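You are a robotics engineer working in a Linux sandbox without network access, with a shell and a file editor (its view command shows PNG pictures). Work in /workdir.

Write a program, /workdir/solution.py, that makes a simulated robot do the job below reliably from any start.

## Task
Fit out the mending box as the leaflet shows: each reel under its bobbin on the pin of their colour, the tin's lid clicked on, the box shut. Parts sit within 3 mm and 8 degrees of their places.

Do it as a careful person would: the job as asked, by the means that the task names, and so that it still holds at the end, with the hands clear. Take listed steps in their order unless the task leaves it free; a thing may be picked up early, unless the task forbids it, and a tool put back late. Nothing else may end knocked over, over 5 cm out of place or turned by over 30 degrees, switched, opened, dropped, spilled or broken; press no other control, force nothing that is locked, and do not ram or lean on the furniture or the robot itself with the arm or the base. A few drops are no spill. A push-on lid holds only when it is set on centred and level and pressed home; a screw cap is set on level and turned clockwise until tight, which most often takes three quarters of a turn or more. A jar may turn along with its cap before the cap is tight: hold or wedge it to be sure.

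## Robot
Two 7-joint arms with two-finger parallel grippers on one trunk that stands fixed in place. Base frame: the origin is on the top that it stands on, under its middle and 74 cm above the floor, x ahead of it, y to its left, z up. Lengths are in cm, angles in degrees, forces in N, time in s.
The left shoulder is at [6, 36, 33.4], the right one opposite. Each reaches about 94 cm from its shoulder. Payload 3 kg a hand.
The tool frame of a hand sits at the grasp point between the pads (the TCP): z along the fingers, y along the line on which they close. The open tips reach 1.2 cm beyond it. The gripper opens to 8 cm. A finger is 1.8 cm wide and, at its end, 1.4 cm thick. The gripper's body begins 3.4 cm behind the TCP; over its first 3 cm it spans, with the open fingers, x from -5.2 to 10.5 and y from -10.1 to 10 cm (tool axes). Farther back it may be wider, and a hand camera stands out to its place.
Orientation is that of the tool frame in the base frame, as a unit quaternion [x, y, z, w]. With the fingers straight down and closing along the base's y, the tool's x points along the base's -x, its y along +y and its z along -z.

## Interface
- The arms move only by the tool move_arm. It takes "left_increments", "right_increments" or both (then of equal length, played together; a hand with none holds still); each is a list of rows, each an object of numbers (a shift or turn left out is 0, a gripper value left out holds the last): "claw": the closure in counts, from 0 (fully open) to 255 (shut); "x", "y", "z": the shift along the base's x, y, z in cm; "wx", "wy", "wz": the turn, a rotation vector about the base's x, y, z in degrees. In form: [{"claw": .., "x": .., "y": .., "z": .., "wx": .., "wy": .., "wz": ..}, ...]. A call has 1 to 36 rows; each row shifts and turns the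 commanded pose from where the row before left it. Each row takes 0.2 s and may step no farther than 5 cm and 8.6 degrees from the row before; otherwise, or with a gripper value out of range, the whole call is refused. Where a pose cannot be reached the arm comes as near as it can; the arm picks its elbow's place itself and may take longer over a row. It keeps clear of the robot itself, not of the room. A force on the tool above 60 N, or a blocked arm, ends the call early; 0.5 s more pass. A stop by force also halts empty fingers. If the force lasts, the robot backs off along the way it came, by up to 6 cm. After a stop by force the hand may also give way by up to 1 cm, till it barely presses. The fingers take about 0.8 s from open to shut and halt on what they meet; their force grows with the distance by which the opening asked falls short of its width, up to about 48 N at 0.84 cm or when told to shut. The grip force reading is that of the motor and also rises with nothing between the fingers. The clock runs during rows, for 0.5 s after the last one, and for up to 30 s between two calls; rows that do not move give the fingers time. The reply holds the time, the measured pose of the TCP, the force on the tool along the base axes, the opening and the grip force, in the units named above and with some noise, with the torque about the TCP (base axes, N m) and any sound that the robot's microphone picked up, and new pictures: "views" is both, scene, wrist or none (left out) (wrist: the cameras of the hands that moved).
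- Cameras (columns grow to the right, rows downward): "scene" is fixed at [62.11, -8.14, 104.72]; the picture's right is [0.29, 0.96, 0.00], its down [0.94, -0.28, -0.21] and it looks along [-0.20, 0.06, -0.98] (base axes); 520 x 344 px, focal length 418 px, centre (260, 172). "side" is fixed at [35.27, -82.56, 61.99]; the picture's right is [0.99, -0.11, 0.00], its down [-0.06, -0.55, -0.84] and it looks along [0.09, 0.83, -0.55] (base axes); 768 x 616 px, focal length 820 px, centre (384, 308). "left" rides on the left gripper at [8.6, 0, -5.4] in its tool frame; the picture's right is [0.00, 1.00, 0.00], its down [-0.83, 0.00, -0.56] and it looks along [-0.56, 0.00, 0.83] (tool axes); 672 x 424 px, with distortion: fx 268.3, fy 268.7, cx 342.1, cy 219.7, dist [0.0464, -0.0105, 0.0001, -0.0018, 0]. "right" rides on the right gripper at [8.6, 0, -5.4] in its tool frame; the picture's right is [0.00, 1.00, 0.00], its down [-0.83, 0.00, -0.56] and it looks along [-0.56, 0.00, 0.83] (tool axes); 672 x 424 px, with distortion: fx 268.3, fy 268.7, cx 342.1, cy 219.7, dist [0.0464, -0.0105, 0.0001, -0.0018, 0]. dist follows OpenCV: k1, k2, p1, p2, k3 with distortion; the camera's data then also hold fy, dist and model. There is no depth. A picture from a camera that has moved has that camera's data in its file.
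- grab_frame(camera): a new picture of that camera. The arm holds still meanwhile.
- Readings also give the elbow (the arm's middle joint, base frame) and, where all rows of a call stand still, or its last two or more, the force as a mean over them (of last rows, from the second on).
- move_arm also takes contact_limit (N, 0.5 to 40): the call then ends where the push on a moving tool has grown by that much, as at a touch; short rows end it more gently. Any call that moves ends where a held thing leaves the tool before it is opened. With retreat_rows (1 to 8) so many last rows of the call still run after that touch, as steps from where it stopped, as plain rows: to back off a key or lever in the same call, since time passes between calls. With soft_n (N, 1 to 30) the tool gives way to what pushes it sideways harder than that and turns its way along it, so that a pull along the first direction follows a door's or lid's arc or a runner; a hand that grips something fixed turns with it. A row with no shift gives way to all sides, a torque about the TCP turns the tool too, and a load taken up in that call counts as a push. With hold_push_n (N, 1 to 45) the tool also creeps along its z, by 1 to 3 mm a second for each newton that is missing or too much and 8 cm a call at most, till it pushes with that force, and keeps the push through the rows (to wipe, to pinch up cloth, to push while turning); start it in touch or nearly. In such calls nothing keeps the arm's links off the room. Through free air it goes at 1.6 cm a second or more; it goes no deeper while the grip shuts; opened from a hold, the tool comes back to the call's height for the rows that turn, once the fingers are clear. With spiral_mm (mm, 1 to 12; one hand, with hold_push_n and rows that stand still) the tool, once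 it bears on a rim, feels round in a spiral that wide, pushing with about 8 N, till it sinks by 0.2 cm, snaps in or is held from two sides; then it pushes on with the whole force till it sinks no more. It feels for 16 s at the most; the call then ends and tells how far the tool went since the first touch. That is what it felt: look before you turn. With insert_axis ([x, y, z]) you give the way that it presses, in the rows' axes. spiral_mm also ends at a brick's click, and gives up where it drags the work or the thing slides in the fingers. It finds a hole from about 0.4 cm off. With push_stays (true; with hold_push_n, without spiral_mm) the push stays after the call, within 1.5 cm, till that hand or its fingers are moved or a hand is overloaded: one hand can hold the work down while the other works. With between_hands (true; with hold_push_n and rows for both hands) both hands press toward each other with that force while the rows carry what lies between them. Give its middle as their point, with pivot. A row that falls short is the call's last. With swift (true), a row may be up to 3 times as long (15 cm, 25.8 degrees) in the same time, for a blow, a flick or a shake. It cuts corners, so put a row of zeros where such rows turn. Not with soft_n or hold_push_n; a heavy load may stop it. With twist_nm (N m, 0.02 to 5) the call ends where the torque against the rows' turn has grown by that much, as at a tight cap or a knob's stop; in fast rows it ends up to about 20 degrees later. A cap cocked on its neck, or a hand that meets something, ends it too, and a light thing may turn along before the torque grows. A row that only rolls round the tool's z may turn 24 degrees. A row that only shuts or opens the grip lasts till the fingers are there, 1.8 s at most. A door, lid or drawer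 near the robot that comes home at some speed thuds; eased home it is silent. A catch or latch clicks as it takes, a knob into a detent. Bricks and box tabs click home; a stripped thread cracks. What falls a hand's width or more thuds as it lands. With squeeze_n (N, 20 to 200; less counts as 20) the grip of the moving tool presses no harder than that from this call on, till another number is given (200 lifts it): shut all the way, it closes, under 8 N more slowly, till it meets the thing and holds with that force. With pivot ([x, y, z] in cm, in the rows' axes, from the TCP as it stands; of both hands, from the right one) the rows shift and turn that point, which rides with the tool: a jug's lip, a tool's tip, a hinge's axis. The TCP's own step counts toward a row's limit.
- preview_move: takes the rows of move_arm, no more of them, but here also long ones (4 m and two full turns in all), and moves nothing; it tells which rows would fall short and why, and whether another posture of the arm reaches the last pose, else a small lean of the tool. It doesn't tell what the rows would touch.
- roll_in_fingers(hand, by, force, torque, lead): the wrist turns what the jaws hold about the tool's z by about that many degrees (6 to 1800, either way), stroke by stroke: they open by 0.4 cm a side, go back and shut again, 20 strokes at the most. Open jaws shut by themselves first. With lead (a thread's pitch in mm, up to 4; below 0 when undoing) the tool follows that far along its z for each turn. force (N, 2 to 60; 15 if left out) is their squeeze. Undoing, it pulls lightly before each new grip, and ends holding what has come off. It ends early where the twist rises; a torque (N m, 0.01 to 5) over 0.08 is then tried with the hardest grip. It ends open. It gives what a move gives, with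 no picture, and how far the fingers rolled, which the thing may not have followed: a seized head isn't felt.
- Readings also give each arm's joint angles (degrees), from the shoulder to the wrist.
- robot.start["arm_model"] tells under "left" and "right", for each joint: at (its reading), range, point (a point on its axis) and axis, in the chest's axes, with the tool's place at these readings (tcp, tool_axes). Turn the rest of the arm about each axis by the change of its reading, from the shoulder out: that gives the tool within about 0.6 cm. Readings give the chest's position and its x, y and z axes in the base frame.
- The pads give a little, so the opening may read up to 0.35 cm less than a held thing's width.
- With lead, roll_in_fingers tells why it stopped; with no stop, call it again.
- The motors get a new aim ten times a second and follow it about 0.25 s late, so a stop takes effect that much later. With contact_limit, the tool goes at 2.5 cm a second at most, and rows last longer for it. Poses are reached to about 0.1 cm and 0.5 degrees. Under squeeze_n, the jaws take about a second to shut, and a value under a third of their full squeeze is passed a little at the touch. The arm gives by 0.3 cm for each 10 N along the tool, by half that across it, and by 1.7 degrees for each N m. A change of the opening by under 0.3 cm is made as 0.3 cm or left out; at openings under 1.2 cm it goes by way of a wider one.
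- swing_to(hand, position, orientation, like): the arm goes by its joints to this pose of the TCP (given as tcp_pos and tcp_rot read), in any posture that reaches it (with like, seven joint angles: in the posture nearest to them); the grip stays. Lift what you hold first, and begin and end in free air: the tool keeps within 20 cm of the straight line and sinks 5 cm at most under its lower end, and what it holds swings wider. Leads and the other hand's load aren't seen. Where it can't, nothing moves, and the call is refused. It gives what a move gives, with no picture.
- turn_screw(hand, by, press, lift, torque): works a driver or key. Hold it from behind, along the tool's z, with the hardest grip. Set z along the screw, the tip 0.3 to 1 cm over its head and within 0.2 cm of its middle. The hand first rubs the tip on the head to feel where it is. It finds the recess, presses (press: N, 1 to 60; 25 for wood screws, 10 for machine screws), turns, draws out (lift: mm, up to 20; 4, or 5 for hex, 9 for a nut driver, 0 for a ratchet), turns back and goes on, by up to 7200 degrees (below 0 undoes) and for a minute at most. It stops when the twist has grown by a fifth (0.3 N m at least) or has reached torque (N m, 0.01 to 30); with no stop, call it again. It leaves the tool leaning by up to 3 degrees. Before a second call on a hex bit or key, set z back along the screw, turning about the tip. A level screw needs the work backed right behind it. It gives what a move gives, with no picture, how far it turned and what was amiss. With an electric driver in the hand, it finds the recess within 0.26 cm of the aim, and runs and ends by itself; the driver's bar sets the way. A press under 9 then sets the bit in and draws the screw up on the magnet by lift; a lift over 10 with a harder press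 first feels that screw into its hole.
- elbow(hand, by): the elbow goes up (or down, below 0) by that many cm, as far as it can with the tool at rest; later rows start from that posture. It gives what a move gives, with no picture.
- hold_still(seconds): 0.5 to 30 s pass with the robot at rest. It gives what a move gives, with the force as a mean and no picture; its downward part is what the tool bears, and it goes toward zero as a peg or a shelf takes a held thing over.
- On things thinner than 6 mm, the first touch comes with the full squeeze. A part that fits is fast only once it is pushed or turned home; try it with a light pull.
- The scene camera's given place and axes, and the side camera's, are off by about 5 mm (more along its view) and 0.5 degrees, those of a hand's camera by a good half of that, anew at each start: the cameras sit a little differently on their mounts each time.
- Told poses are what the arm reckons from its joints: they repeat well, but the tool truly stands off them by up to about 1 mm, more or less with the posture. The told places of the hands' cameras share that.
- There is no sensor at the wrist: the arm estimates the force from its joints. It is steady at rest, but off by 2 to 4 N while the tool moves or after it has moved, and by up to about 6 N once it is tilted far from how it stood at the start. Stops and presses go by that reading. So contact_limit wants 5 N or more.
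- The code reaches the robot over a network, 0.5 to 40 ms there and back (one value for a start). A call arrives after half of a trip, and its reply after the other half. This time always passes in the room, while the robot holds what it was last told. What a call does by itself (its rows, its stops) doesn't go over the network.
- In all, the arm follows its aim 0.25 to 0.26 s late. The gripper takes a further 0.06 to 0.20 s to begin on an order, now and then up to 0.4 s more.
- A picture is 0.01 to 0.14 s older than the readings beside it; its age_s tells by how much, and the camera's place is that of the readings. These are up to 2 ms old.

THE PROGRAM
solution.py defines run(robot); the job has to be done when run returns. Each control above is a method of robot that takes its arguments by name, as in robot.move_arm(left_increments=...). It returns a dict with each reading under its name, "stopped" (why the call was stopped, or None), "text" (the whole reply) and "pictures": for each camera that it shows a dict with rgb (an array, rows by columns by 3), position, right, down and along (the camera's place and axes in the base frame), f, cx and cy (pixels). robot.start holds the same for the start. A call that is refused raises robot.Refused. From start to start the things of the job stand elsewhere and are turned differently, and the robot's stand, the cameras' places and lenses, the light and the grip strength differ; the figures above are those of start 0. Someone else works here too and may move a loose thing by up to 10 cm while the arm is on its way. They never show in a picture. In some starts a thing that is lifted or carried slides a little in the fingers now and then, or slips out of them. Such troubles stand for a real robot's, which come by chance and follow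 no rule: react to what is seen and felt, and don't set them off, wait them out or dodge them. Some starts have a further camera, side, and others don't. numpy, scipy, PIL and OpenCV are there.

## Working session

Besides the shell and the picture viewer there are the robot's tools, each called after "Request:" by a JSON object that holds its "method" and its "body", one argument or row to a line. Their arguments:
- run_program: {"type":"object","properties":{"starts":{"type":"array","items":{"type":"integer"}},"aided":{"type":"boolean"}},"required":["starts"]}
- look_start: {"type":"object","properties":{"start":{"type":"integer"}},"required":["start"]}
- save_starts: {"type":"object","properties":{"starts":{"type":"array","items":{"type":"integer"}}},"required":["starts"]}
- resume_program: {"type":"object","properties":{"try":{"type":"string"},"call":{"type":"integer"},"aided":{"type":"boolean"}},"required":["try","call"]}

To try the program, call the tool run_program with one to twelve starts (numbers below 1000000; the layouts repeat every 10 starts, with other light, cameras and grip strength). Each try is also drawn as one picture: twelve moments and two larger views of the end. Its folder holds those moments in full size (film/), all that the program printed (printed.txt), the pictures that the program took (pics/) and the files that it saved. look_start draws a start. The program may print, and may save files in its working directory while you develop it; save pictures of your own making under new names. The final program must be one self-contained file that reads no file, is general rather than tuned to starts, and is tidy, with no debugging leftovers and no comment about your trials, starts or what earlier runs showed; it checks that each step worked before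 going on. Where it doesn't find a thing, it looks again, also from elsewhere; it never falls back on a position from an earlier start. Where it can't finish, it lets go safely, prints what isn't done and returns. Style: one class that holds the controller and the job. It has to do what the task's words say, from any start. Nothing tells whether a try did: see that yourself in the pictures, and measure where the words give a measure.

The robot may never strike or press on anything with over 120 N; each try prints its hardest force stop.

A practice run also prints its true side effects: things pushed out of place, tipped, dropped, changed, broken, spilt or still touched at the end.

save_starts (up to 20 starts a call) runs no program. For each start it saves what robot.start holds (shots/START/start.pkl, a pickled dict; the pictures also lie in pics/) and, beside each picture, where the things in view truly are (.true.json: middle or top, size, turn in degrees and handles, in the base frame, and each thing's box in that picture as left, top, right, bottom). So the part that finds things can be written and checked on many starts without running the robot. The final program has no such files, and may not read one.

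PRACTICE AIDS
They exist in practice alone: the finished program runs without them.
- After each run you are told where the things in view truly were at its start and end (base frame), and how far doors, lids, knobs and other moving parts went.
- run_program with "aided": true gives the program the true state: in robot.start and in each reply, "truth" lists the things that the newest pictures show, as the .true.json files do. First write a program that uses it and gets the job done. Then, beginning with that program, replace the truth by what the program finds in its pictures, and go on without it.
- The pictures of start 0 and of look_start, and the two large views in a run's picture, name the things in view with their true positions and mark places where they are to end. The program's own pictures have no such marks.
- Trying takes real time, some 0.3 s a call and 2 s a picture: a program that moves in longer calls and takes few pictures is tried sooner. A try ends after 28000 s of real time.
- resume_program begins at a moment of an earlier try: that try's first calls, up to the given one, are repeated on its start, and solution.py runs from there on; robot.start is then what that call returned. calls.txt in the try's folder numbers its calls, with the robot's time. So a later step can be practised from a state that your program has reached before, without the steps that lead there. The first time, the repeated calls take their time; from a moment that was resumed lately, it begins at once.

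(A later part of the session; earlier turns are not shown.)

```bash
cd /workdir && sed -n 1,330p src/d_job.py
```

```text
# --------------------------------------------------------------------- job

SURE = 0.3
ATTEMPTS = 6
MAT_MIDDLE, MAT_HALF = np.array([0.6, -5.9]), np.array([38.6, 16.1])
LEVEL = (1, 1, 0.1, 0, 0, 5)


class MendingBox:
    """Drives the left arm through the leaflet's steps; the right arm keeps out of the way."""

    def __init__(self, robot):
        self.robot = robot
        self.reply = robot.start
        self.hand = self.aim = self.read_pose("left")
        self.told_mount = inverse(self.hand) @ camera_pose(robot.start["pictures"]["left"])
        self.mount = self.told_mount
        self.shoulders = {side: np.array(robot.start["arm_model"][side]["point"][0][:2]) for side in ("left", "right")}
        self.things = kit()
        self.box = self.mat = self.view = None
        self.room, self.feet = [], []
        self.held = self.in_hand = None
        self.clicked = False

    # ---- the arm

    def read_pose(self, side):
        pose = frame(*self.reply[f"{side}_tcp_pos"])
        pose[:3, :3] = Rotation.from_quat(self.reply[f"{side}_tcp_rot"]).as_matrix()
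        return pose @ FINGERS_DOWN

    @property
    def width(self):
        return self.reply["left_gripper_width"]

    def bearing(self, pose):
        """The hand's yaw at this place with its last joint in the middle of its range."""
        way = pose[:2, 3] - self.shoulders["left"]
        return np.degrees(np.arctan2(way[1], way[0])) + np.mean(self.robot.start["arm_model"]["left"]["range"][6])

    def wrist_turn(self, pose):
        return wrap(yaw_of(pose) - self.bearing(pose))

    def path(self, start, end, step):
        """Poses along a straight line, eased at both ends, turning the way that the wrist allows."""
        ends = []
        for pose in (start, end):
            yaw = self.bearing(pose) + self.wrist_turn(pose)
            ends.append(np.r_[pose[:3, 3], yaw, rotation_vector(frame(yaw=-yaw) @ pose)])
        change = ends[1] - ends[0]
        rows = max(np.linalg.norm(change[:3]) / step, (abs(change[3]) + np.linalg.norm(change[4:])) / 8.4)
        pace = np.ones(max(1, int(np.ceil(rows))))
        if step > 1 and rows > 0.5:
            pace = np.r_[0.5, pace[1:], 0.5]
        states = ends[0] + np.outer(np.cumsum(pace) / pace.sum(), change)
        return [frame(*state[:4], lean=state[4:]) for state in states]

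    @staticmethod
    def rows_along(poses):
        steps = [np.r_[b[:3, 3] - a[:3, 3], rotation_vector(b @ inverse(a))] for a, b in zip(poses, poses[1:])]
        return [dict(zip(("x", "y", "z", "wx", "wy", "wz"), map(float, step))) for step in steps]

    def play(self, rows, **options):
        """Run rows on the left arm; tells whether they ran to their end without a touch."""
        for first in range(0, len(rows), 36):
            self.reply = self.robot.move_arm(left_increments=rows[first:first + 36], **options)
            self.hand = self.read_pose("left")
            self.clicked |= any(sound in str(self.reply.get("heard")) for sound in ("snap", "click"))
            note(self, options)  #DBG
            stopped = self.reply["stopped"] or ""
            if stopped:
                self.aim = self.hand
            if self.held and ("left the tool" in stopped or self.width < 0.4 * self.held.width):
                self.held.pose = frame(*self.hand[:2, 3], self.mat[2, 3])
                self.held.lost, self.held = True, None
                raise RuntimeError("it slipped out of the fingers")
            if stopped and "contact_limit" not in options:
                raise RuntimeError(f"the arm was stopped: {stopped}")
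            if stopped:
                return False
        return True

    @staticmethod
    def claw(width):
        return int(round(255 * (1 - np.clip(width / 8, 0, 1))))

    def follow(self, poses, opening=None, **options):
        """Go through the poses; `opening` is a row's number and the width that the fingers take from there on."""
        rows = self.rows_along([self.aim] + poses)
        if opening:
            rows[opening[0]]["claw"] = self.claw(opening[1])
        self.aim = poses[-1]
        return self.play(rows, **options)

    def move(self, pose, step=3.5, **options):
        return self.follow(self.path(self.aim, pose, step), **options)

    def settle(self, pose, within, size):
        """Take out what the arm falls short of a nearby pose in free air, for a thing of this half size."""
        for _ in range(3):
            turn = np.radians(np.linalg.norm(rotation_vector(pose @ inverse(self.hand))))
            log("    settle", (inverse(pose) @ self.hand)[:3, 3], rotation_vector(inverse(pose) @ self.hand))  #DBG
            if max(np.linalg.norm((pose - self.hand)[:3, 3] * [1, 1, 0.5]), turn * size) < within:
                break
            self.aim = self.hand
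            self.move(pose, 1.0)
        self.aim = self.hand

    def open_to(self, width):
        self.play([{"claw": self.claw(width)}, {"z": 0.0}])

    def grip(self, force):
        self.play([{"claw": 255}, {"z": 0.0}, {"z": 0.0}], squeeze_n=force)

    def carried_points(self):
        points = [PALM_POINTS, finger_points(self.width)]
        if self.held:
            points.append(carry(self.in_hand, self.held.shape.edges[:, :3]))
        return np.vstack(points)

    def cruising_height(self, pose):
        """The height at which a hand turned like this, and its load, clear everything on the mat."""
        return max(map(top_of, self.blocks(but=self.held))) + 0.8 - (self.carried_points() @ pose[2, :3]).min()

    def above(self, pose):
        return raised(pose, max(0, self.cruising_height(pose) - pose[2, 3]))

    def travel(self, *stops, width=None):
        """Rise, and pass over the things to above the last stop, giving the leaflet a wide berth."""
        corner = self.above(self.aim)
        poses = self.path(self.aim, corner, 1.5) if corner[2, 3] > self.aim[2, 3] + 0.1 else []
        opening, points = width and (len(poses), width), self.carried_points()[::3]
        for stop in stops:
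            stop = self.above(stop)
            for pose in self.path(corner, stop, 3.0)[:-1]:
                depth = 0.5 - distance_to(carry(pose, points), self.room[:1]).min()
                poses.append(frame(*(-1.15 * max(depth, 0) * self.mat[:3, 1])) @ pose)
            poses.append(stop)
            corner = stop
        poses = [p for a, b in zip([self.aim] + poses, poses)
                 for p in (self.path(a, b, 3) if np.linalg.norm(b[:3, 3] - a[:3, 3]) > 4.5 else [b])]
        self.follow(poses + poses[-1:], opening)
        self.aim = self.hand

    def lower(self, pose):
        """Shift to over a pose and feel the way down to it between the pads; tells whether that way was free."""
        way = UP - pose[2, 1] * pose[:3, 1]
        over = frame(*(way / way[2] * (self.aim[2, 3] - pose[2, 3]))) @ pose
        return self.follow(self.path(self.aim, over, 1) + self.path(over, pose, 0.5), contact_limit=10)

    def within_reach(self, pose):
        poses = self.path(self.aim, self.above(pose), 3.0)
        rows = self.rows_along([self.aim, *poses[2:-1:3], poses[-1], pose])
        return "fall short" not in self.robot.preview_move(left_increments=rows)["text"]

    def move_right(self, pose, width):
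        """Take the right hand straight to a pose and then set its fingers; gives their opening."""
        start = self.read_pose("right")
        change = np.r_[(pose - start)[:3, 3], rotation_vector(pose @ inverse(start))]
        count = int(max(np.linalg.norm(change[:3]) / 3, np.linalg.norm(change[3:]) / 7)) + 5
        rows = self.rows_along([nudged(start, share * change) for share in np.linspace(0, 1, min(count, 33))])
        self.reply = self.robot.move_arm(right_increments=rows)
        log("  right", (self.read_pose("right") - pose)[:3, 3], rotation_vector(self.read_pose("right") @ inverse(pose)), self.reply["right_joint angles"], self.reply["right_gripper_width"], self.reply["right_ft_force"], self.reply["stopped"])  #DBG
        self.reply = self.robot.move_arm(right_increments=[{"claw": self.claw(width)}, {"z": 0.0}])
        return self.reply["right_gripper_width"]

    def park_right_arm(self):
        self.move_right(frame(*(self.shoulders["right"] + [39, -12]), 34, -30), 8)

    # ---- looking

    def look(self):
        """A picture from the hand's camera, which also gives the hand's pose more finely."""
        self.reply = {**self.reply, **self.robot.grab_frame(camera="left")}
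        picture = self.reply["pictures"]["left"]
        self.hand = camera_pose(picture) @ inverse(self.told_mount)
        self.view = make_view(picture, self.hand @ self.mount, blocks_at(self.hand, finger_blocks(self.width)))
        self.view.hand = self.hand
        keep(self, self.view)  #DBG
        return self.view

    def pose_of(self, thing):
        if thing is self.held:
            return self.hand @ self.in_hand
        return self.box @ thing.home if thing.done else thing.pose

    def blocks(self, but=None, box=True):
        """The space taken by all that has been found."""
        blocks = self.feet + (blocks_at(self.box, BOX.blocks) if box else [])
        for thing in self.things:
            if thing is not but and not thing.lost:
                blocks += blocks_at(self.pose_of(thing), thing.shape.blocks)
        return blocks

    def ground(self):
        """The box's floor, the mat and the table."""
        return (blocks_at(self.box, [brick(0, 0, -5, 0, 12.8, 8.3)])
                + blocks_at(self.mat, [brick(*MAT_MIDDLE, -5, 0, *MAT_HALF), brick(0, 0, -9, -0.6, 99, 99)]))

    def find_box(self, view, near, radius, height, enough=0.25):
        rests = [frame(z=near[2], yaw=yaw) for yaw in range(0, 360, 4)]
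        sightings = search(view, BOX, rests, near, radius, self.blocks(box=False), height, count=2)
        log("box", sightings[:1])  #DBG
        if sightings and sightings[0].score > enough:
            self.box = sightings[0].pose
            return True
        return False

    def track_box(self, view):
        """Bring the box's pose up to date; tells whether the view shows the box."""
        blocks = self.blocks(box=False)
        sighting = judge([view], BOX, fit([view], BOX, self.box, LEVEL, blocks), blocks)
        if sighting.edges < 0.45:
            sighting = max(sighting, home_in(view, BOX, self.box, blocks), key=lambda s: s.edges)
        log("  track box", sighting.seen, [sighting], self.box)  #DBG
        if sighting.edges > 0.35:
            self.box = sighting.pose
            return True
        return self.find_box(view, self.box[:3, 3], 14, 0.1)

    def look_down(self, place, height, turn):
        """A view from so high above a place on the mat, with the wrist turned so far from its middle."""
        place = self.mat @ frame(*carry(inverse(self.mat), place[:3, 3])[:2].clip([-27, -24], [42, 5]), height)
        self.travel(frame(*place[:3, 3], self.bearing(place) + turn), width=8)
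        return self.look()

    def look_round(self, place, height=13):
        turns = sorted((-135, -45, 45, 135), reverse=bool(self.wrist_turn(self.aim) > 0))
        return [self.look_down(place, height, turn) for turn in turns]

    def first_views(self):
        """Views of the table from the scene camera, and then from the raised hand too."""
        for y in (None, -10, 10):
            if y is not None:
                self.move(frame(52, y, 34, -30))
                yield self.look()
            picture = self.robot.grab_frame(camera="scene")["pictures"]["scene"]
            yield make_view(picture, camera_pose(picture))

    def get_bearings(self):
        self.park_right_arm()
        for view in self.first_views():
            if self.find_box(view, np.array([45.0, 0, 1]), 55, 0.1, 0.1):
                first = self.box
                self.lay_out_room(first)
                if self.calibrate() or self.calibrate():
                    moved = np.abs(carry(self.box - first, BOX.edges[:, :3])).max() > 3
                    return self.lay_out_room(raised(first, (self.box - first)[2, 3]) if moved else self.box)
        raise RuntimeError("the box was not found")

    def lay_out_room(self, box):
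        """The mat's frame, and what the hand has to keep clear of: the leaflet and the robot's feet."""
        self.mat = box @ frame(z=BOX_FOOT)
        leaflet = blocks_at(self.mat @ frame(-3, 12, lean=(-29, 0, 0)), [brick(0, 10, -5, 33, 32, 10)])
        self.room = leaflet + [drum(0, 0, 0, 60, 9), drum(*self.shoulders["right"], 0, 45, 10)]

    def inside_mat(self, points):
        """How far the points lie inside the mat's wooden border."""
        return (MAT_HALF - abs(carry(inverse(self.mat), points)[..., :2] - MAT_MIDDLE)).min(-1)

    def calibrate(self):
        """Find how the camera sits on the hand, from views of the box and the fingers; tells whether they agree."""
        views, traces, pads = [], [], []
        for turn, height in ((50, 20.5), (120, 13.5), (35, 11.5), (-50, 13.5), (-130, 11.5)):
            view = self.look_down(self.box @ frame(0, -1), height, turn)
            if not self.find_box(view, self.box[:3, 3], 14, 0.5 if views else 1.2):
                if not views:
                    return False
                continue
            pose = fit([view], BOX, self.box, (1, 1, 1, 1, 1, 1))
            views.append(view)
            traces.append(trace(view, outline(view, BOX, pose), pose, 1.5))
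            pads.append(self.trace_pads(view))

        def errors(values):
            mount = nudged(self.told_mount, values[:6])
            box = nudged(self.box, np.r_[values[6:9], 0, 0, values[9]])
            wobbles = values[10:].reshape(-1, 6)
            parts = []
            for view, traced, pad, wobble in zip(views, traces, pads, wobbles):
                parts += [misses(view, traced, box, nudged(view.hand, wobble) @ mount),
                          misses(view, pad, np.eye(4), mount)]
            parts = np.concatenate(parts)
            return np.r_[parts / (1 + (parts / 0.3) ** 2) ** 0.25, (wobbles * [30, 30, 30, 12, 12, 12]).ravel(), values[:6]]

        values = least_squares(errors, np.zeros(10 + 6 * len(views))).x
        log("calibration", len(views), np.percentile(abs(errors(values)), [50, 85, 95]), abs(values[10:]).max(), abs(values[:6]).max())  #DBG
        if len(views) < 3 or np.percentile(abs(errors(values)), 90) > 0.7 or abs(values[10:]).max() > 0.25:
            return False
        self.mount = nudged(self.told_mount, values[:6])
        self.box = nudged(self.box, np.r_[values[6:9], 0, 0, values[9]])
        log("mount", values[:6].round(3).tolist(), "wobble", abs(values[10:].reshape(-1, 6)).max(0).round(3).tolist(), self.box[:3, 3], yaw_of(self.box), [len(p.points) for p in pads])  #DBG
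        return True

    @staticmethod
    def trace_pads(view):
        """The lines of the open fingers' pads in a view, wherever the camera sits on its mount."""
        pose = view.hand
        for reach, step, blur in ((1.6, 0.1, 2), (0.2, 0.04, 1)):
            poses = pose @ nudged_all(np.eye(4), grid(*[span(reach, step)] * 3, [0], [0], [0]), np.zeros(3))
            pose = poses[edge_scores(view, PAD_LINES, poses, blur).argmax()]
        pads = Record(edges=PAD_LINES, blocks=[], middle=np.zeros(3))
        return trace(view, PAD_LINES, fit([changed(view, blocks=[])], pads, pose, (1, 1, 1, 0, 0, 0)), 1.5)

    def rests(self, thing, yaws=range(0, 180, 5)):
        """The ways in which a thing may stand on the mat."""
        return [frame(z=self.mat[2, 3], yaw=yaw_of(self.mat) + yaw) for yaw in (yaws if thing.shape.symmetry else [0])]

    def standing(self, views, thing, near, radius, rests):
        """Sightings of a thing standing on the mat, best first. The mat's wooden border is no divider."""
        blocks = self.blocks(but=thing) + self.ground()[:1] + self.room[:1]
        if thing.board:
            blocks += blocks_at(self.mat, [brick(*(MAT_MIDDLE + out[:2] * (MAT_HALF + 59)), -5, 1, 60, 60) for out in radials(4)])
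        return identify(views, thing.shape, rests, near[:3, 3], radius, blocks)

    def spot(self, views, thing, near, radius, rests, enough=0.27):
        """Search the views for a thing standing on the mat; tells whether it was found."""
        sightings = self.standing(views, thing, near, radius, rests)
        log("  spot " + thing.name, sightings[:1], self.mat if sightings else "", [round(float(s.score), 2) for s in sightings if np.abs(s.pose - sightings[0].pose).max() > 1.5][:2])  #DBG
        if sightings and sightings[0].score > enough:
            thing.pose, thing.lost = sightings[0].pose, False
            return True
        return False

    def survey(self):
        """Look along the whole mat for every thing, the large ones first."""
        views = []
        for x in (31, 14, -4, -20):
            self.travel(self.mat @ frame(x, -6, 16, 195), width=8)
            views.append(self.look())
```

```bash
cd /workdir && sed -n 331,660p src/d_job.py
```

```text
        middle = self.mat @ frame(*MAT_MIDDLE)
        for thing in sorted(self.things, key=lambda t: -t.shape.half.max()):
            if not self.spot(views, thing, middle, 48, self.rests(thing, (0, 90))) and thing.shape.symmetry:
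                self.spot(views, thing, middle, 48, self.rests(thing))
        for thing in self.things:
            self.note_berth(thing)

    def note_berth(self, thing):
        """Remember where a thing first stood. A divider stands in feet, which stay on the mat."""
        if thing.berth is None and not thing.lost:
            thing.berth = frame(*thing.pose[:2, 3], self.mat[2, 3], yaw_of(thing.pose))
            self.feet += blocks_at(thing.berth, DIVIDER_FEET * thing.board)

    def seek(self, views, thing, place):
        """Search views from all round a place for a thing that may lie anyhow."""
        shape, blocks = thing.shape, self.blocks(but=thing) + self.ground() + self.room
        solids = [block for block in blocks if not block.round or block.half.min() > 0.65]
        known = [(BOX, self.box)] + [(other.shape, self.pose_of(other)) for other in self.things if not other.lost]
        views = [without_edges_of(view, known * (shape is not BOX_LID)) for view in views]
        starts = [sighting.pose for sighting in self.standing(views, thing, place, 20, self.rests(thing))[:3]]
        best = likeliest([polish(views, shape, pose, blocks) for pose in (*starts, place, self.box @ thing.home)], shape, solids)
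        if thing.board:
            turns = [frame(yaw=yaw, lean=(0, pitch, 0)) @ frame(lean=(roll, 0, 0)) for yaw, pitch, roll in
                     grid(range(0, 180, 2), [0, 0, *span(32, 8)], [-90, *span(120, 30), 90])]
        elif shape.symmetry:
            turns = [frame(yaw=yaw, lean=(a, b, 0)) for yaw, a, b in grid(range(0, 180, 4), span(18, 6), span(12, 6))]
        else:
            turns = [frame(yaw=yaw, lean=(tilt, 0, 0)) for yaw, tilt in grid(range(0, 360, 5), [*range(0, 181, 15), 90, 90, 90])]
        underside = changed(shape, key=int(shape.patches[0, 6]), anchor=shape.patches[0, :3])
        for guise in (shape, underside):
            if best.score < 0.5:
                best = likeliest(hunt(views, guise, np.r_[place[:2, 3], self.mat[2, 3]], turns, blocks, solids)
                                 + [judge(views, shape, best.pose, blocks)], shape, solids)
        flipped = best.pose @ frame(z=shape.height, lean=(180, 0, 0))
        if not thing.two_faced:
            best = likeliest([polish(views, shape, pose, blocks, 0.15) for pose in (best.pose, flipped)], shape, solids)
        elif tilt_of(best.pose) > 90:
            best.pose = flipped
        if not shape.symmetry and tilt_of(best.pose) < 6:
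            best.pose = frame(*(carry(best.pose, shape.middle) - shape.middle))
        log("  seek " + thing.name, float(best.score), [best], self.mat, "tilt", tilt_of(best.pose))  #DBG
        if best.score > (0.48 if thing.board else 0.27):
            thing.pose, thing.lost = best.pose, False

    def look_for(self, thing):
        """Search for a missing thing round its last place, then everywhere; gives the views that show it."""
        places = [self.mat @ frame(*at) for at in ((0, 0), (22, 2), (14, -15), (-8, -15), (-24, 0), (36, -10))]
        for place in places if thing.pose is None else [thing.pose] + places:
            views = self.look_round(place, 16 if thing.shape.symmetry else 13)
            disturbed = [other for other in self.things if not (other.lost or other.done)
                         and np.linalg.norm((other.pose - place)[:2, 3]) < 12 and self.is_gone(views, other)]
            for other in disturbed:
                other.lost = True
            for each in disturbed + [thing]:
                self.seek(views, each, place)
            if not thing.lost:
                return views
        raise RuntimeError("it was not found")

    def is_gone(self, views, thing):
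        """Whether the views show the place of a thing without it."""
        blocks = self.blocks(but=thing)
        sighting = judge(views, thing.shape, fit(views, thing.shape, self.pose_of(thing), LEVEL, blocks), blocks)
        log("  there?", thing.name, sighting.seen, [sighting], self.pose_of(thing))  #DBG
        return sighting.seen > 80 and sighting.edges < 0.2

    def locate(self, view, thing):
        """Bring the pose of a thing that should be in view up to date."""
        blocks = self.blocks(but=thing) + self.ground()
        sighting = home_in(view, thing.shape, thing.pose, self.blocks(but=thing))
        still = judge([view], thing.shape, fit([view], thing.shape, thing.pose, 0.03 * np.array(LEVEL), blocks), blocks)
        log("  locate", [sighting], thing.pose, "still", float(still.score))  #DBG
        if sighting.score > max(SURE, still.score - 0.05):
            thing.pose = sighting.pose
        elif still.score < 0.2 and not self.spot([view], thing, thing.pose, 12, self.rests(thing), 0.45):
            raise RuntimeError("it is no longer where it was")

    # ---- taking and setting down

    def comfort(self, pose):
        """Up to 1, how far a pose of the hand keeps from the room and from the ends of the wrist's range."""
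        room = distance_to(carry(pose, PALM_POINTS), self.room).min()
        turn = abs(self.wrist_turn(pose))
        return min(room, 3 * room, 1) - 0.002 * turn - 0.2 * max(turn - 140, 0)

    def merit(self, pose, width, blocks):
        """How good a pose of the hand is: room round the fingers and the palm, and comfort."""
        near = [b for b in blocks if np.linalg.norm((b.pose - pose)[:3, 3]) < 14 + b.half.max()]
        points = carry(pose, finger_points(width)), carry(pose, PALM_POINTS)
        fingers, palm = distance_to(points[0], near), distance_to(points[1], near).min()
        ground = min(distance_to(part, self.ground()).min() - gap for part, gap in zip(points, (0.07, 0.4)))
        clash = -min(fingers.min() - 0.03, palm, 3 * ground, 0)
        return 4 * min(fingers[20:].min(), 0.8) + 2 * min(palm, 0.3) - 10 * clash - 8 * (clash > 0) + self.comfort(pose)

    def best_in_reach(self, plans):
        """Of plans with a hand's pose and a worth, the best that the arm can reach."""
        plans = sorted(plans, key=lambda plan: -plan.worth)
        while plans:
            if self.within_reach(plans[0].hand):
                return plans[0]
            plans = [plan for plan in plans if np.abs((plan.hand - plans[0].hand) * [1, 1, 1, 0.05]).max() > 0.15]
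        raise RuntimeError("it is out of reach")

    def grasp_plans(self, thing, tried):
        """The grips on a thing as it lies, each with the fingers' opening; hand poses that were tried are worth less."""
        blocks, plans = self.blocks(but=thing), []
        for grip in grips(thing):
            hand = thing.pose @ grip.pose
            if tilt_of(hand) < 63 and abs(hand[2, 1]) < 0.5:
                again = sum(np.abs((hand - old) * [1, 1, 1, 0.2]).max() < 0.25 for old in tried)
                for spare, drawback in ((1.4, 0), (0.6, 1.8)):
                    merit = self.merit(hand, grip.width + spare, blocks)
                    plans.append(changed(grip, hand=hand, opening=grip.width + spare, free=merit > -3,
                                         worth=merit - grip.drawback - drawback - 1.5 * again))
        return plans

    def drag_clear(self, thing, plans):
        """Lay the shut fingers on a hemmed-in thing and draw it to where one of the planned grips has room."""
        blocks, points = self.blocks(but=thing), carry(thing.pose, thing.shape.edges[:, :3])
        middle = carry(thing.pose, thing.shape.middle)
        walls = [block for block in blocks + self.room if top_of(block) > middle[2]]
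        plans = plans[::1 + 2 * (len(plans) // 160)]

        def gain(shift):
            gaps = distance_to(points + np.outer([0, 0.5, 1], shift)[:, None], walls).min(1).clip(None, 0)
            room = max(self.merit(frame(*shift) @ plan.hand, plan.opening, blocks) - plan.drawback for plan in plans)
            return room + 60 * (gaps.min() - gaps[0]) - 0.3 * np.linalg.norm(shift)

        shift = max((length * way for way in radials(8) @ self.box[:3, :3].T for length in (0.8, 1.6, 2.6)), key=gain)
        top = points[np.hypot(*(points - middle).T[:2]) < 2.6, 2].max() + FINGER_TIP
        hands = [frame(*(middle[:2] + (x, y)), top, yaw) for x, y, yaw in grid(span(0.8, 0.4), span(0.8, 0.4), range(0, 360, 20))]
        hand = self.best_in_reach([Record(hand=hand, worth=min(self.merit(pose, 0, blocks) for pose in (hand, frame(*shift) @ hand))
                                          - 4 * np.hypot(*(hand[:2, 3] - middle[:2]))) for hand in hands]).hand
        log("  drag", shift, hand[:3, 3] - middle, self.merit(hand, 0, blocks))  #DBG
        self.travel(hand)
        self.grip(25)
        if self.lower(raised(hand, 0.5)) and not self.move(raised(hand, -0.8), 0.2, contact_limit=6):
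            self.follow([self.aim] * 4 + self.path(self.aim, frame(*shift) @ self.aim, 0.25), hold_push_n=7)
            self.aim = self.hand
            log("  dragged", (self.hand - hand)[:3, 3], self.reply["left_ft_force"])  #DBG
        self.move(self.above(self.aim), 1.0)
        thing.lost = True

    def vantage(self, thing, plan):
        """Above a grasp, turned from it no more than it takes to see the thing well; a board never edge-on."""
        turns = (0, 60, -60, 120, -120, 180)[thing.board:6 - thing.board]
        poses = [self.above(frame(*plan.hand[:3, 3], yaw_of(plan.hand) + turn)) for turn in turns]
        poses = [pose for pose in poses if self.comfort(pose) > 0.2] or [max(poses, key=self.comfort)]
        blocks, counts = self.blocks(but=thing), []
        for pose in poses:
            view = changed(self.view, pose=pose @ self.mount, blocks=blocks_at(pose, finger_blocks(plan.opening)))
            counts.append(len(outline(view, thing.shape, thing.pose, blocks)))
        return next(pose for pose, count in zip(poses, counts) if count >= 0.7 * max(counts))

    def reach_round(self, thing, tried):
        """Bring the open fingers round a thing, following it if it is moved; gives the plan of the grip."""
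        for _ in range(3):
            plan, before = self.best_in_reach(self.grasp_plans(thing, tried)), thing.pose
            log("  grasp worth", plan.worth, "drawback", plan.drawback, "open", plan.opening, "tilt", tilt_of(plan.hand), "in hand", tilt_of(plan.pose), plan.pose[:3, 3])  #DBG
            self.travel(self.vantage(thing, plan), width=plan.opening)
            high = self.look()
            self.locate(high, thing)
            if np.abs(thing.pose - before).max() < 0.6:
                break
        else:
            raise RuntimeError("its place is not clear")
        self.aim = self.hand
        if tilt_of(plan.hand) > 3:
            self.travel(thing.pose @ plan.pose)
        if not self.lower(thing.pose @ plan.pose) and (self.hand - thing.pose @ plan.pose)[2, 3] > 0.25:
            tried.append(plan.hand)
            raise RuntimeError("the fingers met something on their way down")
        low, shape, blocks = self.look(), thing.shape, self.blocks(but=thing)
        lean = 3 * (tilt_of(thing.pose) > 0.01)
        slack = (0.3, 0.3, 0.05, lean, lean, 5 * bool(shape.symmetry or lean))
        sighting = judge([low], shape, fit([high, low], shape, thing.pose, slack, blocks), blocks)
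        if sighting.edges < 0.25:
            sighting = judge([low], shape, polish([high, low], shape, thing.pose, blocks, 0.25).pose, blocks)
        log("  low", sighting.seen, [sighting], thing.pose)  #DBG
        shift = np.linalg.norm(((sighting.pose - thing.pose) @ plan.pose)[:3, 3])
        if sighting.seen > 30:
            if sighting.edges < 0.22 or shift > 0.6:
                tried.append(plan.hand)
                raise RuntimeError("it is not between the fingers")
            thing.pose = sighting.pose
        self.settle(thing.pose @ plan.pose, 0.12, shape.half.max())
        return plan

    def pick(self, thing, tried):
        """Take a thing up; tells whether it is held so that it can go straight into the box."""
        plan = self.reach_round(thing, tried)
        off = inverse(self.hand) @ thing.pose @ plan.pose
        self.in_hand = frame(off[0, 3], 0, off[2, 3], lean=rotation_vector(off) * [0, 1, 0]) @ inverse(plan.squared)
        self.grip(200 if thing.shape.symmetry else 25)
        log("  gripped", self.width, self.reply["left_grasp_force"], self.in_hand[:3, 3])  #DBG
        if not max(0.15, plan.width - 0.7) < self.width < plan.width + 0.4:
            self.open_to(plan.opening)
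            tried.append(plan.hand)
            raise RuntimeError("the grip missed it")
        self.held = thing
        self.see_in_hand(self.look(), standing=True)
        self.move(raised(self.aim, 1.2), 0.6)
        return plan.drawback < 1

    def turn_on_edge(self):
        """Hand a divider that is held flat to the right hand, which turns it on edge, and take it back."""
        thing = self.held
        self.travel(frame(*(self.shoulders["right"] + [46, 33]), self.mat[2, 3] + 27, -90))
        middle = carry(self.pose_of(thing), thing.shape.middle)
        vice = frame(*middle, lean=(90, 0, 0)) @ frame(z=thing.shape.half[0] - 0.6)
        self.move_right(vice @ frame(z=8), 4)
        passed = 0.2 < self.move_right(vice, 0) < 0.7
        if passed:
            self.held = None
            self.open_to(5)
            self.move(raised(self.aim, 4), 1.0)
            vice = vice @ frame(yaw=90 * np.sign(self.in_hand[1, 2]))
            self.move_right(vice, 0)
            self.in_hand = frame(self.in_hand[0, 3], 0, -thing.grip[2])
            self.move(frame(*self.aim[:2, 3], middle[2] - thing.shape.middle[2] + thing.grip[2], -90), 1.0)
            self.grip(200)
            self.held = thing
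        self.move_right(vice, 4)
        self.move_right(vice @ frame(z=8), 4)
        self.park_right_arm()
        if not passed:
            raise RuntimeError("the right hand missed it")

    def see_in_hand(self, view, standing=False):
        """Bring the held thing's pose in the fingers up to date. While it still stands, its height is known."""
        shape, axes, blocks = self.held.shape, view.hand[:3, :3], self.blocks(but=self.held)
        pose, turns = view.hand @ self.in_hand, bool(shape.symmetry)
        slack = (0.01, 0.01, 0.005, 0.03, 0.03 + 0.2 * (shape is BOX_LID), 0.2 * turns)
        sighting = steady = judge([view], shape, fit([view], shape, pose, slack, blocks, axes, (2, 1.5)), blocks)
        if not self.held.board:
            if standing:
                slides, slack = grid(span(0.3, 0.03), [0], [0], [0], [0], [0]), (0.1, 0.1, 0.02, 0.3, 0.3, 2 * turns)
            else:
                slides, slack = grid(span(0.8, 0.1), [0], span(0.8, 0.1), [0], span(12, 2), [0]), (0.2, 0.05, 0.2, 0.3, 3, turns)
            moved = best_of([view], shape, pose, view.hand @ nudged_all(np.eye(4), slides, np.zeros(3)) @ self.in_hand, 0.8, blocks)
            moved = judge([view], shape, fit([view], shape, moved, slack, blocks, axes), blocks)
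            pixels = edge_pixels(view, shape.edges, np.array([moved.pose, steady.pose]))[0]
            shift = np.median(np.linalg.norm(pixels[0] - pixels[1], axis=1))
            if standing or (shift > 1.5 and moved.edges > 1.25 * max(steady.edges, 0.2)):
                sighting = moved
        log("  in hand", [steady], view.hand, *(["| SLID" * (not standing) or "|", [sighting], view.hand] * (sighting is not steady)))  #DBG
        self.in_hand = inverse(view.hand) @ sighting.pose

    def goal(self, home, yaw):
        """The hand's pose, turned as near to this yaw as it may be, with which the held thing is at `home`."""
        spin = yaw - yaw_of(home @ inverse(self.in_hand))
        if self.held.shape.symmetry:
            spin = 180 * round(spin / 180)
        return home @ frame(yaw=spin) @ inverse(self.in_hand)

    def bring(self, goal):
        """Carry the held thing to above the hand's pose `goal`; the box's lid is turned clear of the leaflet."""
        stops = [goal]
        if self.held.shape is BOX_LID and abs(wrap(yaw_of(goal) - yaw_of(self.aim))) > 10:
            stops[:0] = [frame(*carry(self.mat, (0, -8, 0)), yaw_of(pose)) for pose in (self.aim, goal)]
        self.travel(*stops)

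    def best_goal(self, home):
        """The hand's pose with the most room round it in which the held thing is at `home`."""
        blocks = self.blocks(but=self.held)
        return max((self.goal(home, yaw) for yaw in range(0, 360, 5)), key=lambda g: self.merit(g, self.width + 0.5, blocks))

    def hover(self, thing):
        """Carry the held thing to over its home, wherever the box now is; gives the hand's yaw there."""
        for _ in range(3):
            before, goal = self.box, self.best_goal(self.box @ thing.home)
            log("  place yaw", wrap(yaw_of(goal) - yaw_of(self.box)), self.merit(goal, self.width + 0.5, self.blocks(but=thing)))  #DBG
            self.bring(self.above(goal) @ frame(1, 0, 3) if thing.shape is BOX_LID else goal)
            view = self.look()
            self.see_in_hand(view)
            if not self.track_box(view):
                break
            if np.abs((self.box - before) @ thing.home).max() < 0.8:
                self.aim = self.hand
                return yaw_of(goal)
        raise RuntimeError("the box is no longer where it was")

    def push_home(self, goal, snug):
        """Go down to the goal by feel, and push on from within `snug` of it; gives how far above it the hand ends."""
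        self.move(raised(goal, -0.3), 0.25, contact_limit=8)
        log("  inserted", (inverse(goal) @ self.hand)[:3, 3], self.reply["left_ft_force"], self.width)  #DBG
        if 0.1 < self.hand[2, 3] - goal[2, 3] < snug:
            self.move(raised(goal, -1.0), 0.2, contact_limit=22)
            log("  pushed", (inverse(goal) @ self.hand)[:3, 3], self.reply["left_ft_force"], self.width)  #DBG
        return self.hand[2, 3] - goal[2, 3]

    def slot_in(self, thing):
        """Dip one end of a divider into the box and bring it up to the wall; then level it and slide it down."""
        yaw = self.hover(thing)
        goal = self.goal(self.box @ thing.home, yaw)
        corner = self.in_hand[:3, 3] - [thing.shape.half[0], 0, 0]

        def dipped(inward, height, rise):
            pitch = -np.degrees(rise / (2 * thing.shape.half[0]))
            return nudged(goal, np.r_[inward * goal[:3, 0] + height * UP, pitch * goal[:3, 1]], corner)

        start = dipped(0.45, LIP_TOP + 0.35, 1.0)
        if self.lower(start):
            self.settle(start, 0.07, thing.shape.half[0])
            stops = [self.aim, dipped(0.45, 2.85, 1.0), dipped(-0.14, 2.85, 1.0), dipped(-0.18, 2.85, 0.5),
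                     dipped(-0.22, 2.85, 0), dipped(-0.17, 2.75, 0)]
            if self.follow([pose for a, b in zip(stops, stops[1:]) for pose in self.path(a, b, 0.25)], contact_limit=14):
                self.track_box(self.look())
                goal = self.goal(self.box @ thing.home, yaw)
                log("  level", (inverse(goal) @ self.hand)[:3, 3], rotation_vector(inverse(goal) @ self.hand))  #DBG
                goal = goal @ frame(x=(inverse(goal) @ self.hand)[0, 3])
                self.settle(raised(goal, 2.75), 0.08, thing.shape.half[0])
                if self.push_home(goal, thing.snug) < 1.0:
                    return
        raise RuntimeError("it did not go into its place")

    def insert(self, thing):
        """Seat the held thing straight down on its pin, in its ring or on its rim."""
        self.clicked &= thing.shape is not TIN_LID
        for offset in ((0, 0), (0, 0), (0.15, 0), (-0.15, 0)):
            yaw = self.hover(thing)
            goal = self.goal(self.box @ thing.home, yaw) @ frame(*offset)
            if self.lower(raised(goal, thing.entry + 0.35)):
                self.see_in_hand(self.look())
                goal = self.goal(self.box @ thing.home, yaw) @ frame(*offset)
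                self.settle(raised(goal, thing.entry + 0.3), 0.06, thing.shape.half.max())
                self.push_home(goal, 0 if thing.shape is TIN_LID else thing.snug)
                self.see_in_hand(self.look())
                proud = (inverse(self.box @ thing.home) @ self.pose_of(thing))[2, 3]
                if proud < (thing.snug if thing.shape is TIN_LID else 0.22):
```

```bash
cd /workdir && sed -n 661,1000p src/d_job.py; echo ------; cat dev/x_lid.py
```

```text
                    return
            self.move(self.above(self.aim), 1.0)
        raise RuntimeError("it did not go into its place")

    def release(self):
        """Let go of the held thing where it stands, and rise clear of it."""
        thing = self.held
        thing.pose, self.held = self.pose_of(thing), None
        self.open_to(self.width + 0.5)
        self.move(self.above(self.aim), 1.0)

    def plan_set_down(self, thing):
        """The hand's pose that leaves the held thing on a free spot of the mat: upright if it can, else on its side."""
        blocks, plans = self.blocks(but=thing), []
        spots = carry(self.mat, grid(range(-18, 35, 2), range(-18, 3, 2), [0]))
        room = np.minimum(distance_to(spots + 0.5 * UP, blocks), self.inside_mat(spots)).clip(None, 5)
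        room -= 0.03 * np.linalg.norm(spots - self.hand[:3, 3], axis=1)
        for _ in range(4):
            spot, free = spots[room.argmax()], room.max()
            room -= 9 * (np.linalg.norm(spots - spot, axis=1) < 5)
            for yaw, pitch in grid(range(0, 360, 20), span(60, 3)):
                hand = frame(*spot, yaw, (0, pitch, 0))
                hand = raised(hand, spot[2] - carry(hand @ self.in_hand, thing.shape.edges[:, :3])[:, 2].min())
                tilt = tilt_of(hand @ self.in_hand)
                tilt = min(tilt, 180 - tilt) if thing.two_faced else tilt
                drawback = min(tilt / 8 + (tilt / 22) ** 4, 6 + abs(tilt - 90) / 4, 10 + (180 - tilt) / 6)
                if drawback < 12:
                    plans.append(Record(hand=hand, worth=self.merit(hand, self.width + 0.5, blocks) - drawback + free / 2))
        plan = self.best_in_reach(plans)
        log("  set down", (inverse(self.mat) @ plan.hand)[:3, 3], "hand tilt", tilt_of(plan.hand), "thing tilt", tilt_of(plan.hand @ self.in_hand), plan.worth)  #DBG
        return plan.hand

    def set_down(self):
        """Put the held thing on the mat: a divider or the box's lid where it first stood, others on a free spot."""
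        thing = self.held
        if thing.board and tilt_of(self.in_hand) > 45:
            self.turn_on_edge()
        self.move(self.above(self.aim), 1.0)
        self.see_in_hand(self.look())
        goal = self.best_goal(thing.berth) if thing.shape.symmetry else self.plan_set_down(thing)
        self.bring(goal)
        self.aim = self.hand
        if self.lower(raised(goal, 1.2)):
            self.settle(raised(goal, 1.2), 0.06, thing.shape.half.max())
            self.push_home(goal, 0)
        self.release()
        thing.lost = True

    def press_on(self, thing):
        """Press on the middle of a thing with the shut fingers; the tin's lid harder and harder, till it clicks."""
        blocks, middle = self.blocks(but=thing), carry(thing.pose, (0, 0, thing.shape.height + FINGER_TIP))
        top = max((frame(*middle, yaw_of(self.aim) + turn) for turn in range(0, 360, 30)),
                  key=lambda pose: min(self.merit(pose, 0, blocks), 3))
        self.travel(top)
        self.grip(25)
        if self.lower(raised(top, 0.6)):
            self.settle(raised(top, 0.6), 0.08, 1)
        for force, step in ((22, 0.2), (36, 0.2), (40, 0.35)):
            self.move(raised(self.aim, -1 - force / 20), step, contact_limit=force)
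            log("  press", (inverse(top) @ self.hand)[:3, 3], self.reply["left_ft_force"])  #DBG
            if self.clicked or thing.shape is not TIN_LID:
                return self.move(self.above(self.aim), 1.0)
        raise RuntimeError("it did not click")

    def near_home(self, thing, pose, proud=0.0):
        off = inverse(self.box @ thing.home) @ pose
        askew = abs(wrap(yaw_of(off), 180)) * bool(thing.shape.symmetry)
        rim = np.radians(max(tilt_of(off), askew)) * thing.shape.half.max()
        return np.hypot(*off[:2, 3]) < 0.28 and max(abs(off[2, 3]), rim) < 0.25 + proud and tilt_of(off) < 8

    def is_home(self, views, thing):
        home, blocks = self.box @ thing.home, self.blocks(but=thing)
        slack = (0.3, 0.3, 0.1, 2, 2, 2 * bool(thing.shape.symmetry))
        sighting = judge(views, thing.shape, fit(views, thing.shape, home, slack, blocks), blocks)
        log("  result", sighting.seen, [sighting], home)  #DBG
        return sighting.edges > 0.2 and self.near_home(thing, sighting.pose)

    # ---- the leaflet's steps

    def fetch(self, thing, tried):
        """Get a thing into the fingers the right way up, standing it up first if need be.

        Where it turns out to lie in its place already, gives the views that show that.
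        """
        for go in range(6):
            if thing.lost:
                views = self.look_for(thing)
                self.note_berth(thing)
                if len(tried) % 3 < 2 and self.near_home(thing, thing.pose, thing.snug / 2):
                    tried.append(np.eye(4))
                    return views
                plans = self.grasp_plans(thing, tried)
                if go < 2 and plans and not any(plan.free for plan in plans):
                    self.drag_clear(thing, plans)
                    continue
            if self.pick(thing, tried):
                return []
            self.set_down()
        raise RuntimeError("it could not be stood up")

    def fit_in(self, thing, tried):
        """One go at a thing: fetch it, seat it, let go and check it."""
        views = self.fetch(thing, tried)
        if self.held:
            if thing.board:
                self.slot_in(thing)
            else:
                self.insert(thing)
            self.release()
        if not self.clicked if thing.shape is TIN_LID else views and not self.near_home(thing, thing.pose):
            self.press_on(thing)
            views = []
        if not views:
            views = [self.look()]
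            if thing.shape is not BOX_LID:
                self.track_box(views[0])
        thing.done = self.is_home(views, thing)
        if not thing.done:
            raise RuntimeError("it does not sit in its place")

    def recover(self, thing):
        """After a mishap, empty the hand, doubt where the thing is and make sure of the box."""
        self.aim = self.hand
        if self.held:
            self.set_down()
        self.move(self.above(self.aim), 1.0)
        thing.lost = True
        if not any(self.track_box(self.look_down(self.box, 20, turn)) for turn in (-45, 45, -120)) and thing.shape is not BOX_LID:
            raise RuntimeError("the box was not found")

    def work_on(self, thing):
        tried = []
        for attempt in range(ATTEMPTS):
            log("==", thing.name, self.reply["clock"])  #DBG
            try:
                if attempt:
                    self.recover(thing)
                return self.fit_in(thing, tried)
            except (RuntimeError, self.robot.Refused) as trouble:
                print(f"{thing.name}: {trouble}")
                log("TROUBLE", trouble)  #DBG
        raise RuntimeError(f"the {thing.name} could not be fitted")

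    def inspect(self, contents):
        """Look into the box from all round, and fit again what is no longer in its place."""
        views = self.look_round(self.box)
        self.track_box(views[0])
        for thing in [thing for thing in contents if self.is_gone(views, thing)]:
            thing.done, thing.lost = False, True
            self.work_on(thing)

    def withdraw(self):
        """Empty the hand, by feel if nothing else works, and raise it clear."""
        self.aim = self.hand
        for step in (self.set_down, lambda: self.move(raised(self.aim, -30), 0.5, contact_limit=8), self.release):
            try:
                if self.held:
                    step()
            except (RuntimeError, self.robot.Refused) as trouble:
                print(f"While letting go: {trouble}")
        self.move(raised(self.aim, 12), 2.0, contact_limit=30)

    def run(self):
        *contents, lid = self.things
        try:
            self.get_bearings()
            self.survey()
            for thing in contents:
                self.work_on(thing)
            self.inspect(contents)
            self.work_on(lid)
        except (RuntimeError, self.robot.Refused) as trouble:
            print(f"Stopped, as {trouble}. Not done: " + ", ".join(t.name for t in self.things if not t.done))
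        self.withdraw()


def run(robot):
    MendingBox(robot).run()
------


def _truth(self, name):
    T = self.reply.get("truth") or []
    T = T["things"] if isinstance(T, dict) else T
    return [np.array(t["centre"]) for t in T if t["name"] == name]


def _run(self):
    self.get_bearings()
    self.survey()
    T = {t.name: t for t in self.things}
    thing = T["box's lid"]
    self.pick(thing, [])
    for method in ("spiral", "dip"):
        for off in ((0.2, 0, 0, 0), (0, 0.2, 0, 0), (-0.2, -0.2, 0, 0.4), (0.15, -0.15, 0, -0.6)):
            yaw = self.hover(thing)
            goal = self.goal(self.box @ thing.home, yaw) @ frame(*off)
            if method == "spiral":
                self.lower(raised(goal, 1.05))
                self.settle(raised(goal, 1.0), 0.06, 12)
                first = self.push_home(goal, 0)
                if first > 0.3:
                    try:
                        self.play([{"z": 0.0}] * 3, hold_push_n=8, spiral_mm=5)
                    except RuntimeError as e:
                        log("ERR", e)
                    log("TEXT", self.reply["text"][-500:].replace("\n", " | "))
                    self.aim = self.hand
            else:
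                corner = self.in_hand[:3, 3] - [8.3, 12.8, 0]

                def dipped(inward, height, rise):
                    turn = np.degrees(rise / 25.6) * goal[:3, 0] - np.degrees(rise / 16.6) * goal[:3, 1]
                    return nudged(goal, np.r_[inward * (goal[:3, 0] + goal[:3, 1]) + height * UP, turn], corner)
                self.lower(dipped(-0.35, 1.0, 0.8))
                self.settle(dipped(-0.35, 1.0, 0.8), 0.06, 12)
                stops = [self.aim, dipped(-0.35, 0.2, 0.8), dipped(0.2, 0.2, 0.8), dipped(0.22, 0.2, 0.4), dipped(0.22, 0.2, 0)]
                first = self.follow([pose for a, b in zip(stops, stops[1:]) for pose in self.path(a, b, 0.25)], contact_limit=14)
                self.aim = self.hand
            self.move(raised(self.aim, -1.0), 0.25, contact_limit=8)
            log("RESULT", method, off, first, (inverse(goal) @ self.hand)[:3, 3])
            self.see_in_hand(self.look())
            self.move(self.above(self.aim), 1.0)
    self.set_down()
    for name, true in (("tape measure", "round tape measure"), ("green bobbin", "green wound bobbin")):
        thing = T[name]
        for k, (width, lean, push) in enumerate(((0, (0, 0, 0), 7), (0, (0, 0, 0), 14), (0, (0, 20, 0), 7), (0, (0, -20, 0), 7))):
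            self.locate(self.look_down(thing.pose, 10, 0), thing)
            before = thing.pose
            hand = frame(*carry(thing.pose, (0, 0, thing.shape.height)), yaw_of(self.mat) - 90, lean) @ frame(-0.9 * np.sign(lean[1]), 0, FINGER_TIP)
            shift = 1.5 * (-1) ** k * self.mat[:3, 1]
            self.travel(hand)
            self.grip(25)
            self.lower(raised(hand, 0.5))
            self.move(raised(hand, -0.8), 0.2, contact_limit=6)
            self.follow([self.aim] * 6 + self.path(self.aim, frame(*shift) @ self.aim, 0.25), hold_push_n=push)
            self.aim, force = self.hand, self.reply["left_ft_force"]
            self.move(self.above(self.aim), 1.0)
            self.spot([self.look_down(thing.pose, 10, 0)], thing, thing.pose, 6, self.rests(thing))
            log("RESULT drag", name, lean, push, (inverse(self.mat) @ (thing.pose - before))[:3, 3], np.array(force) @ self.mat[:3, :3])


MendingBox.run = _run
```

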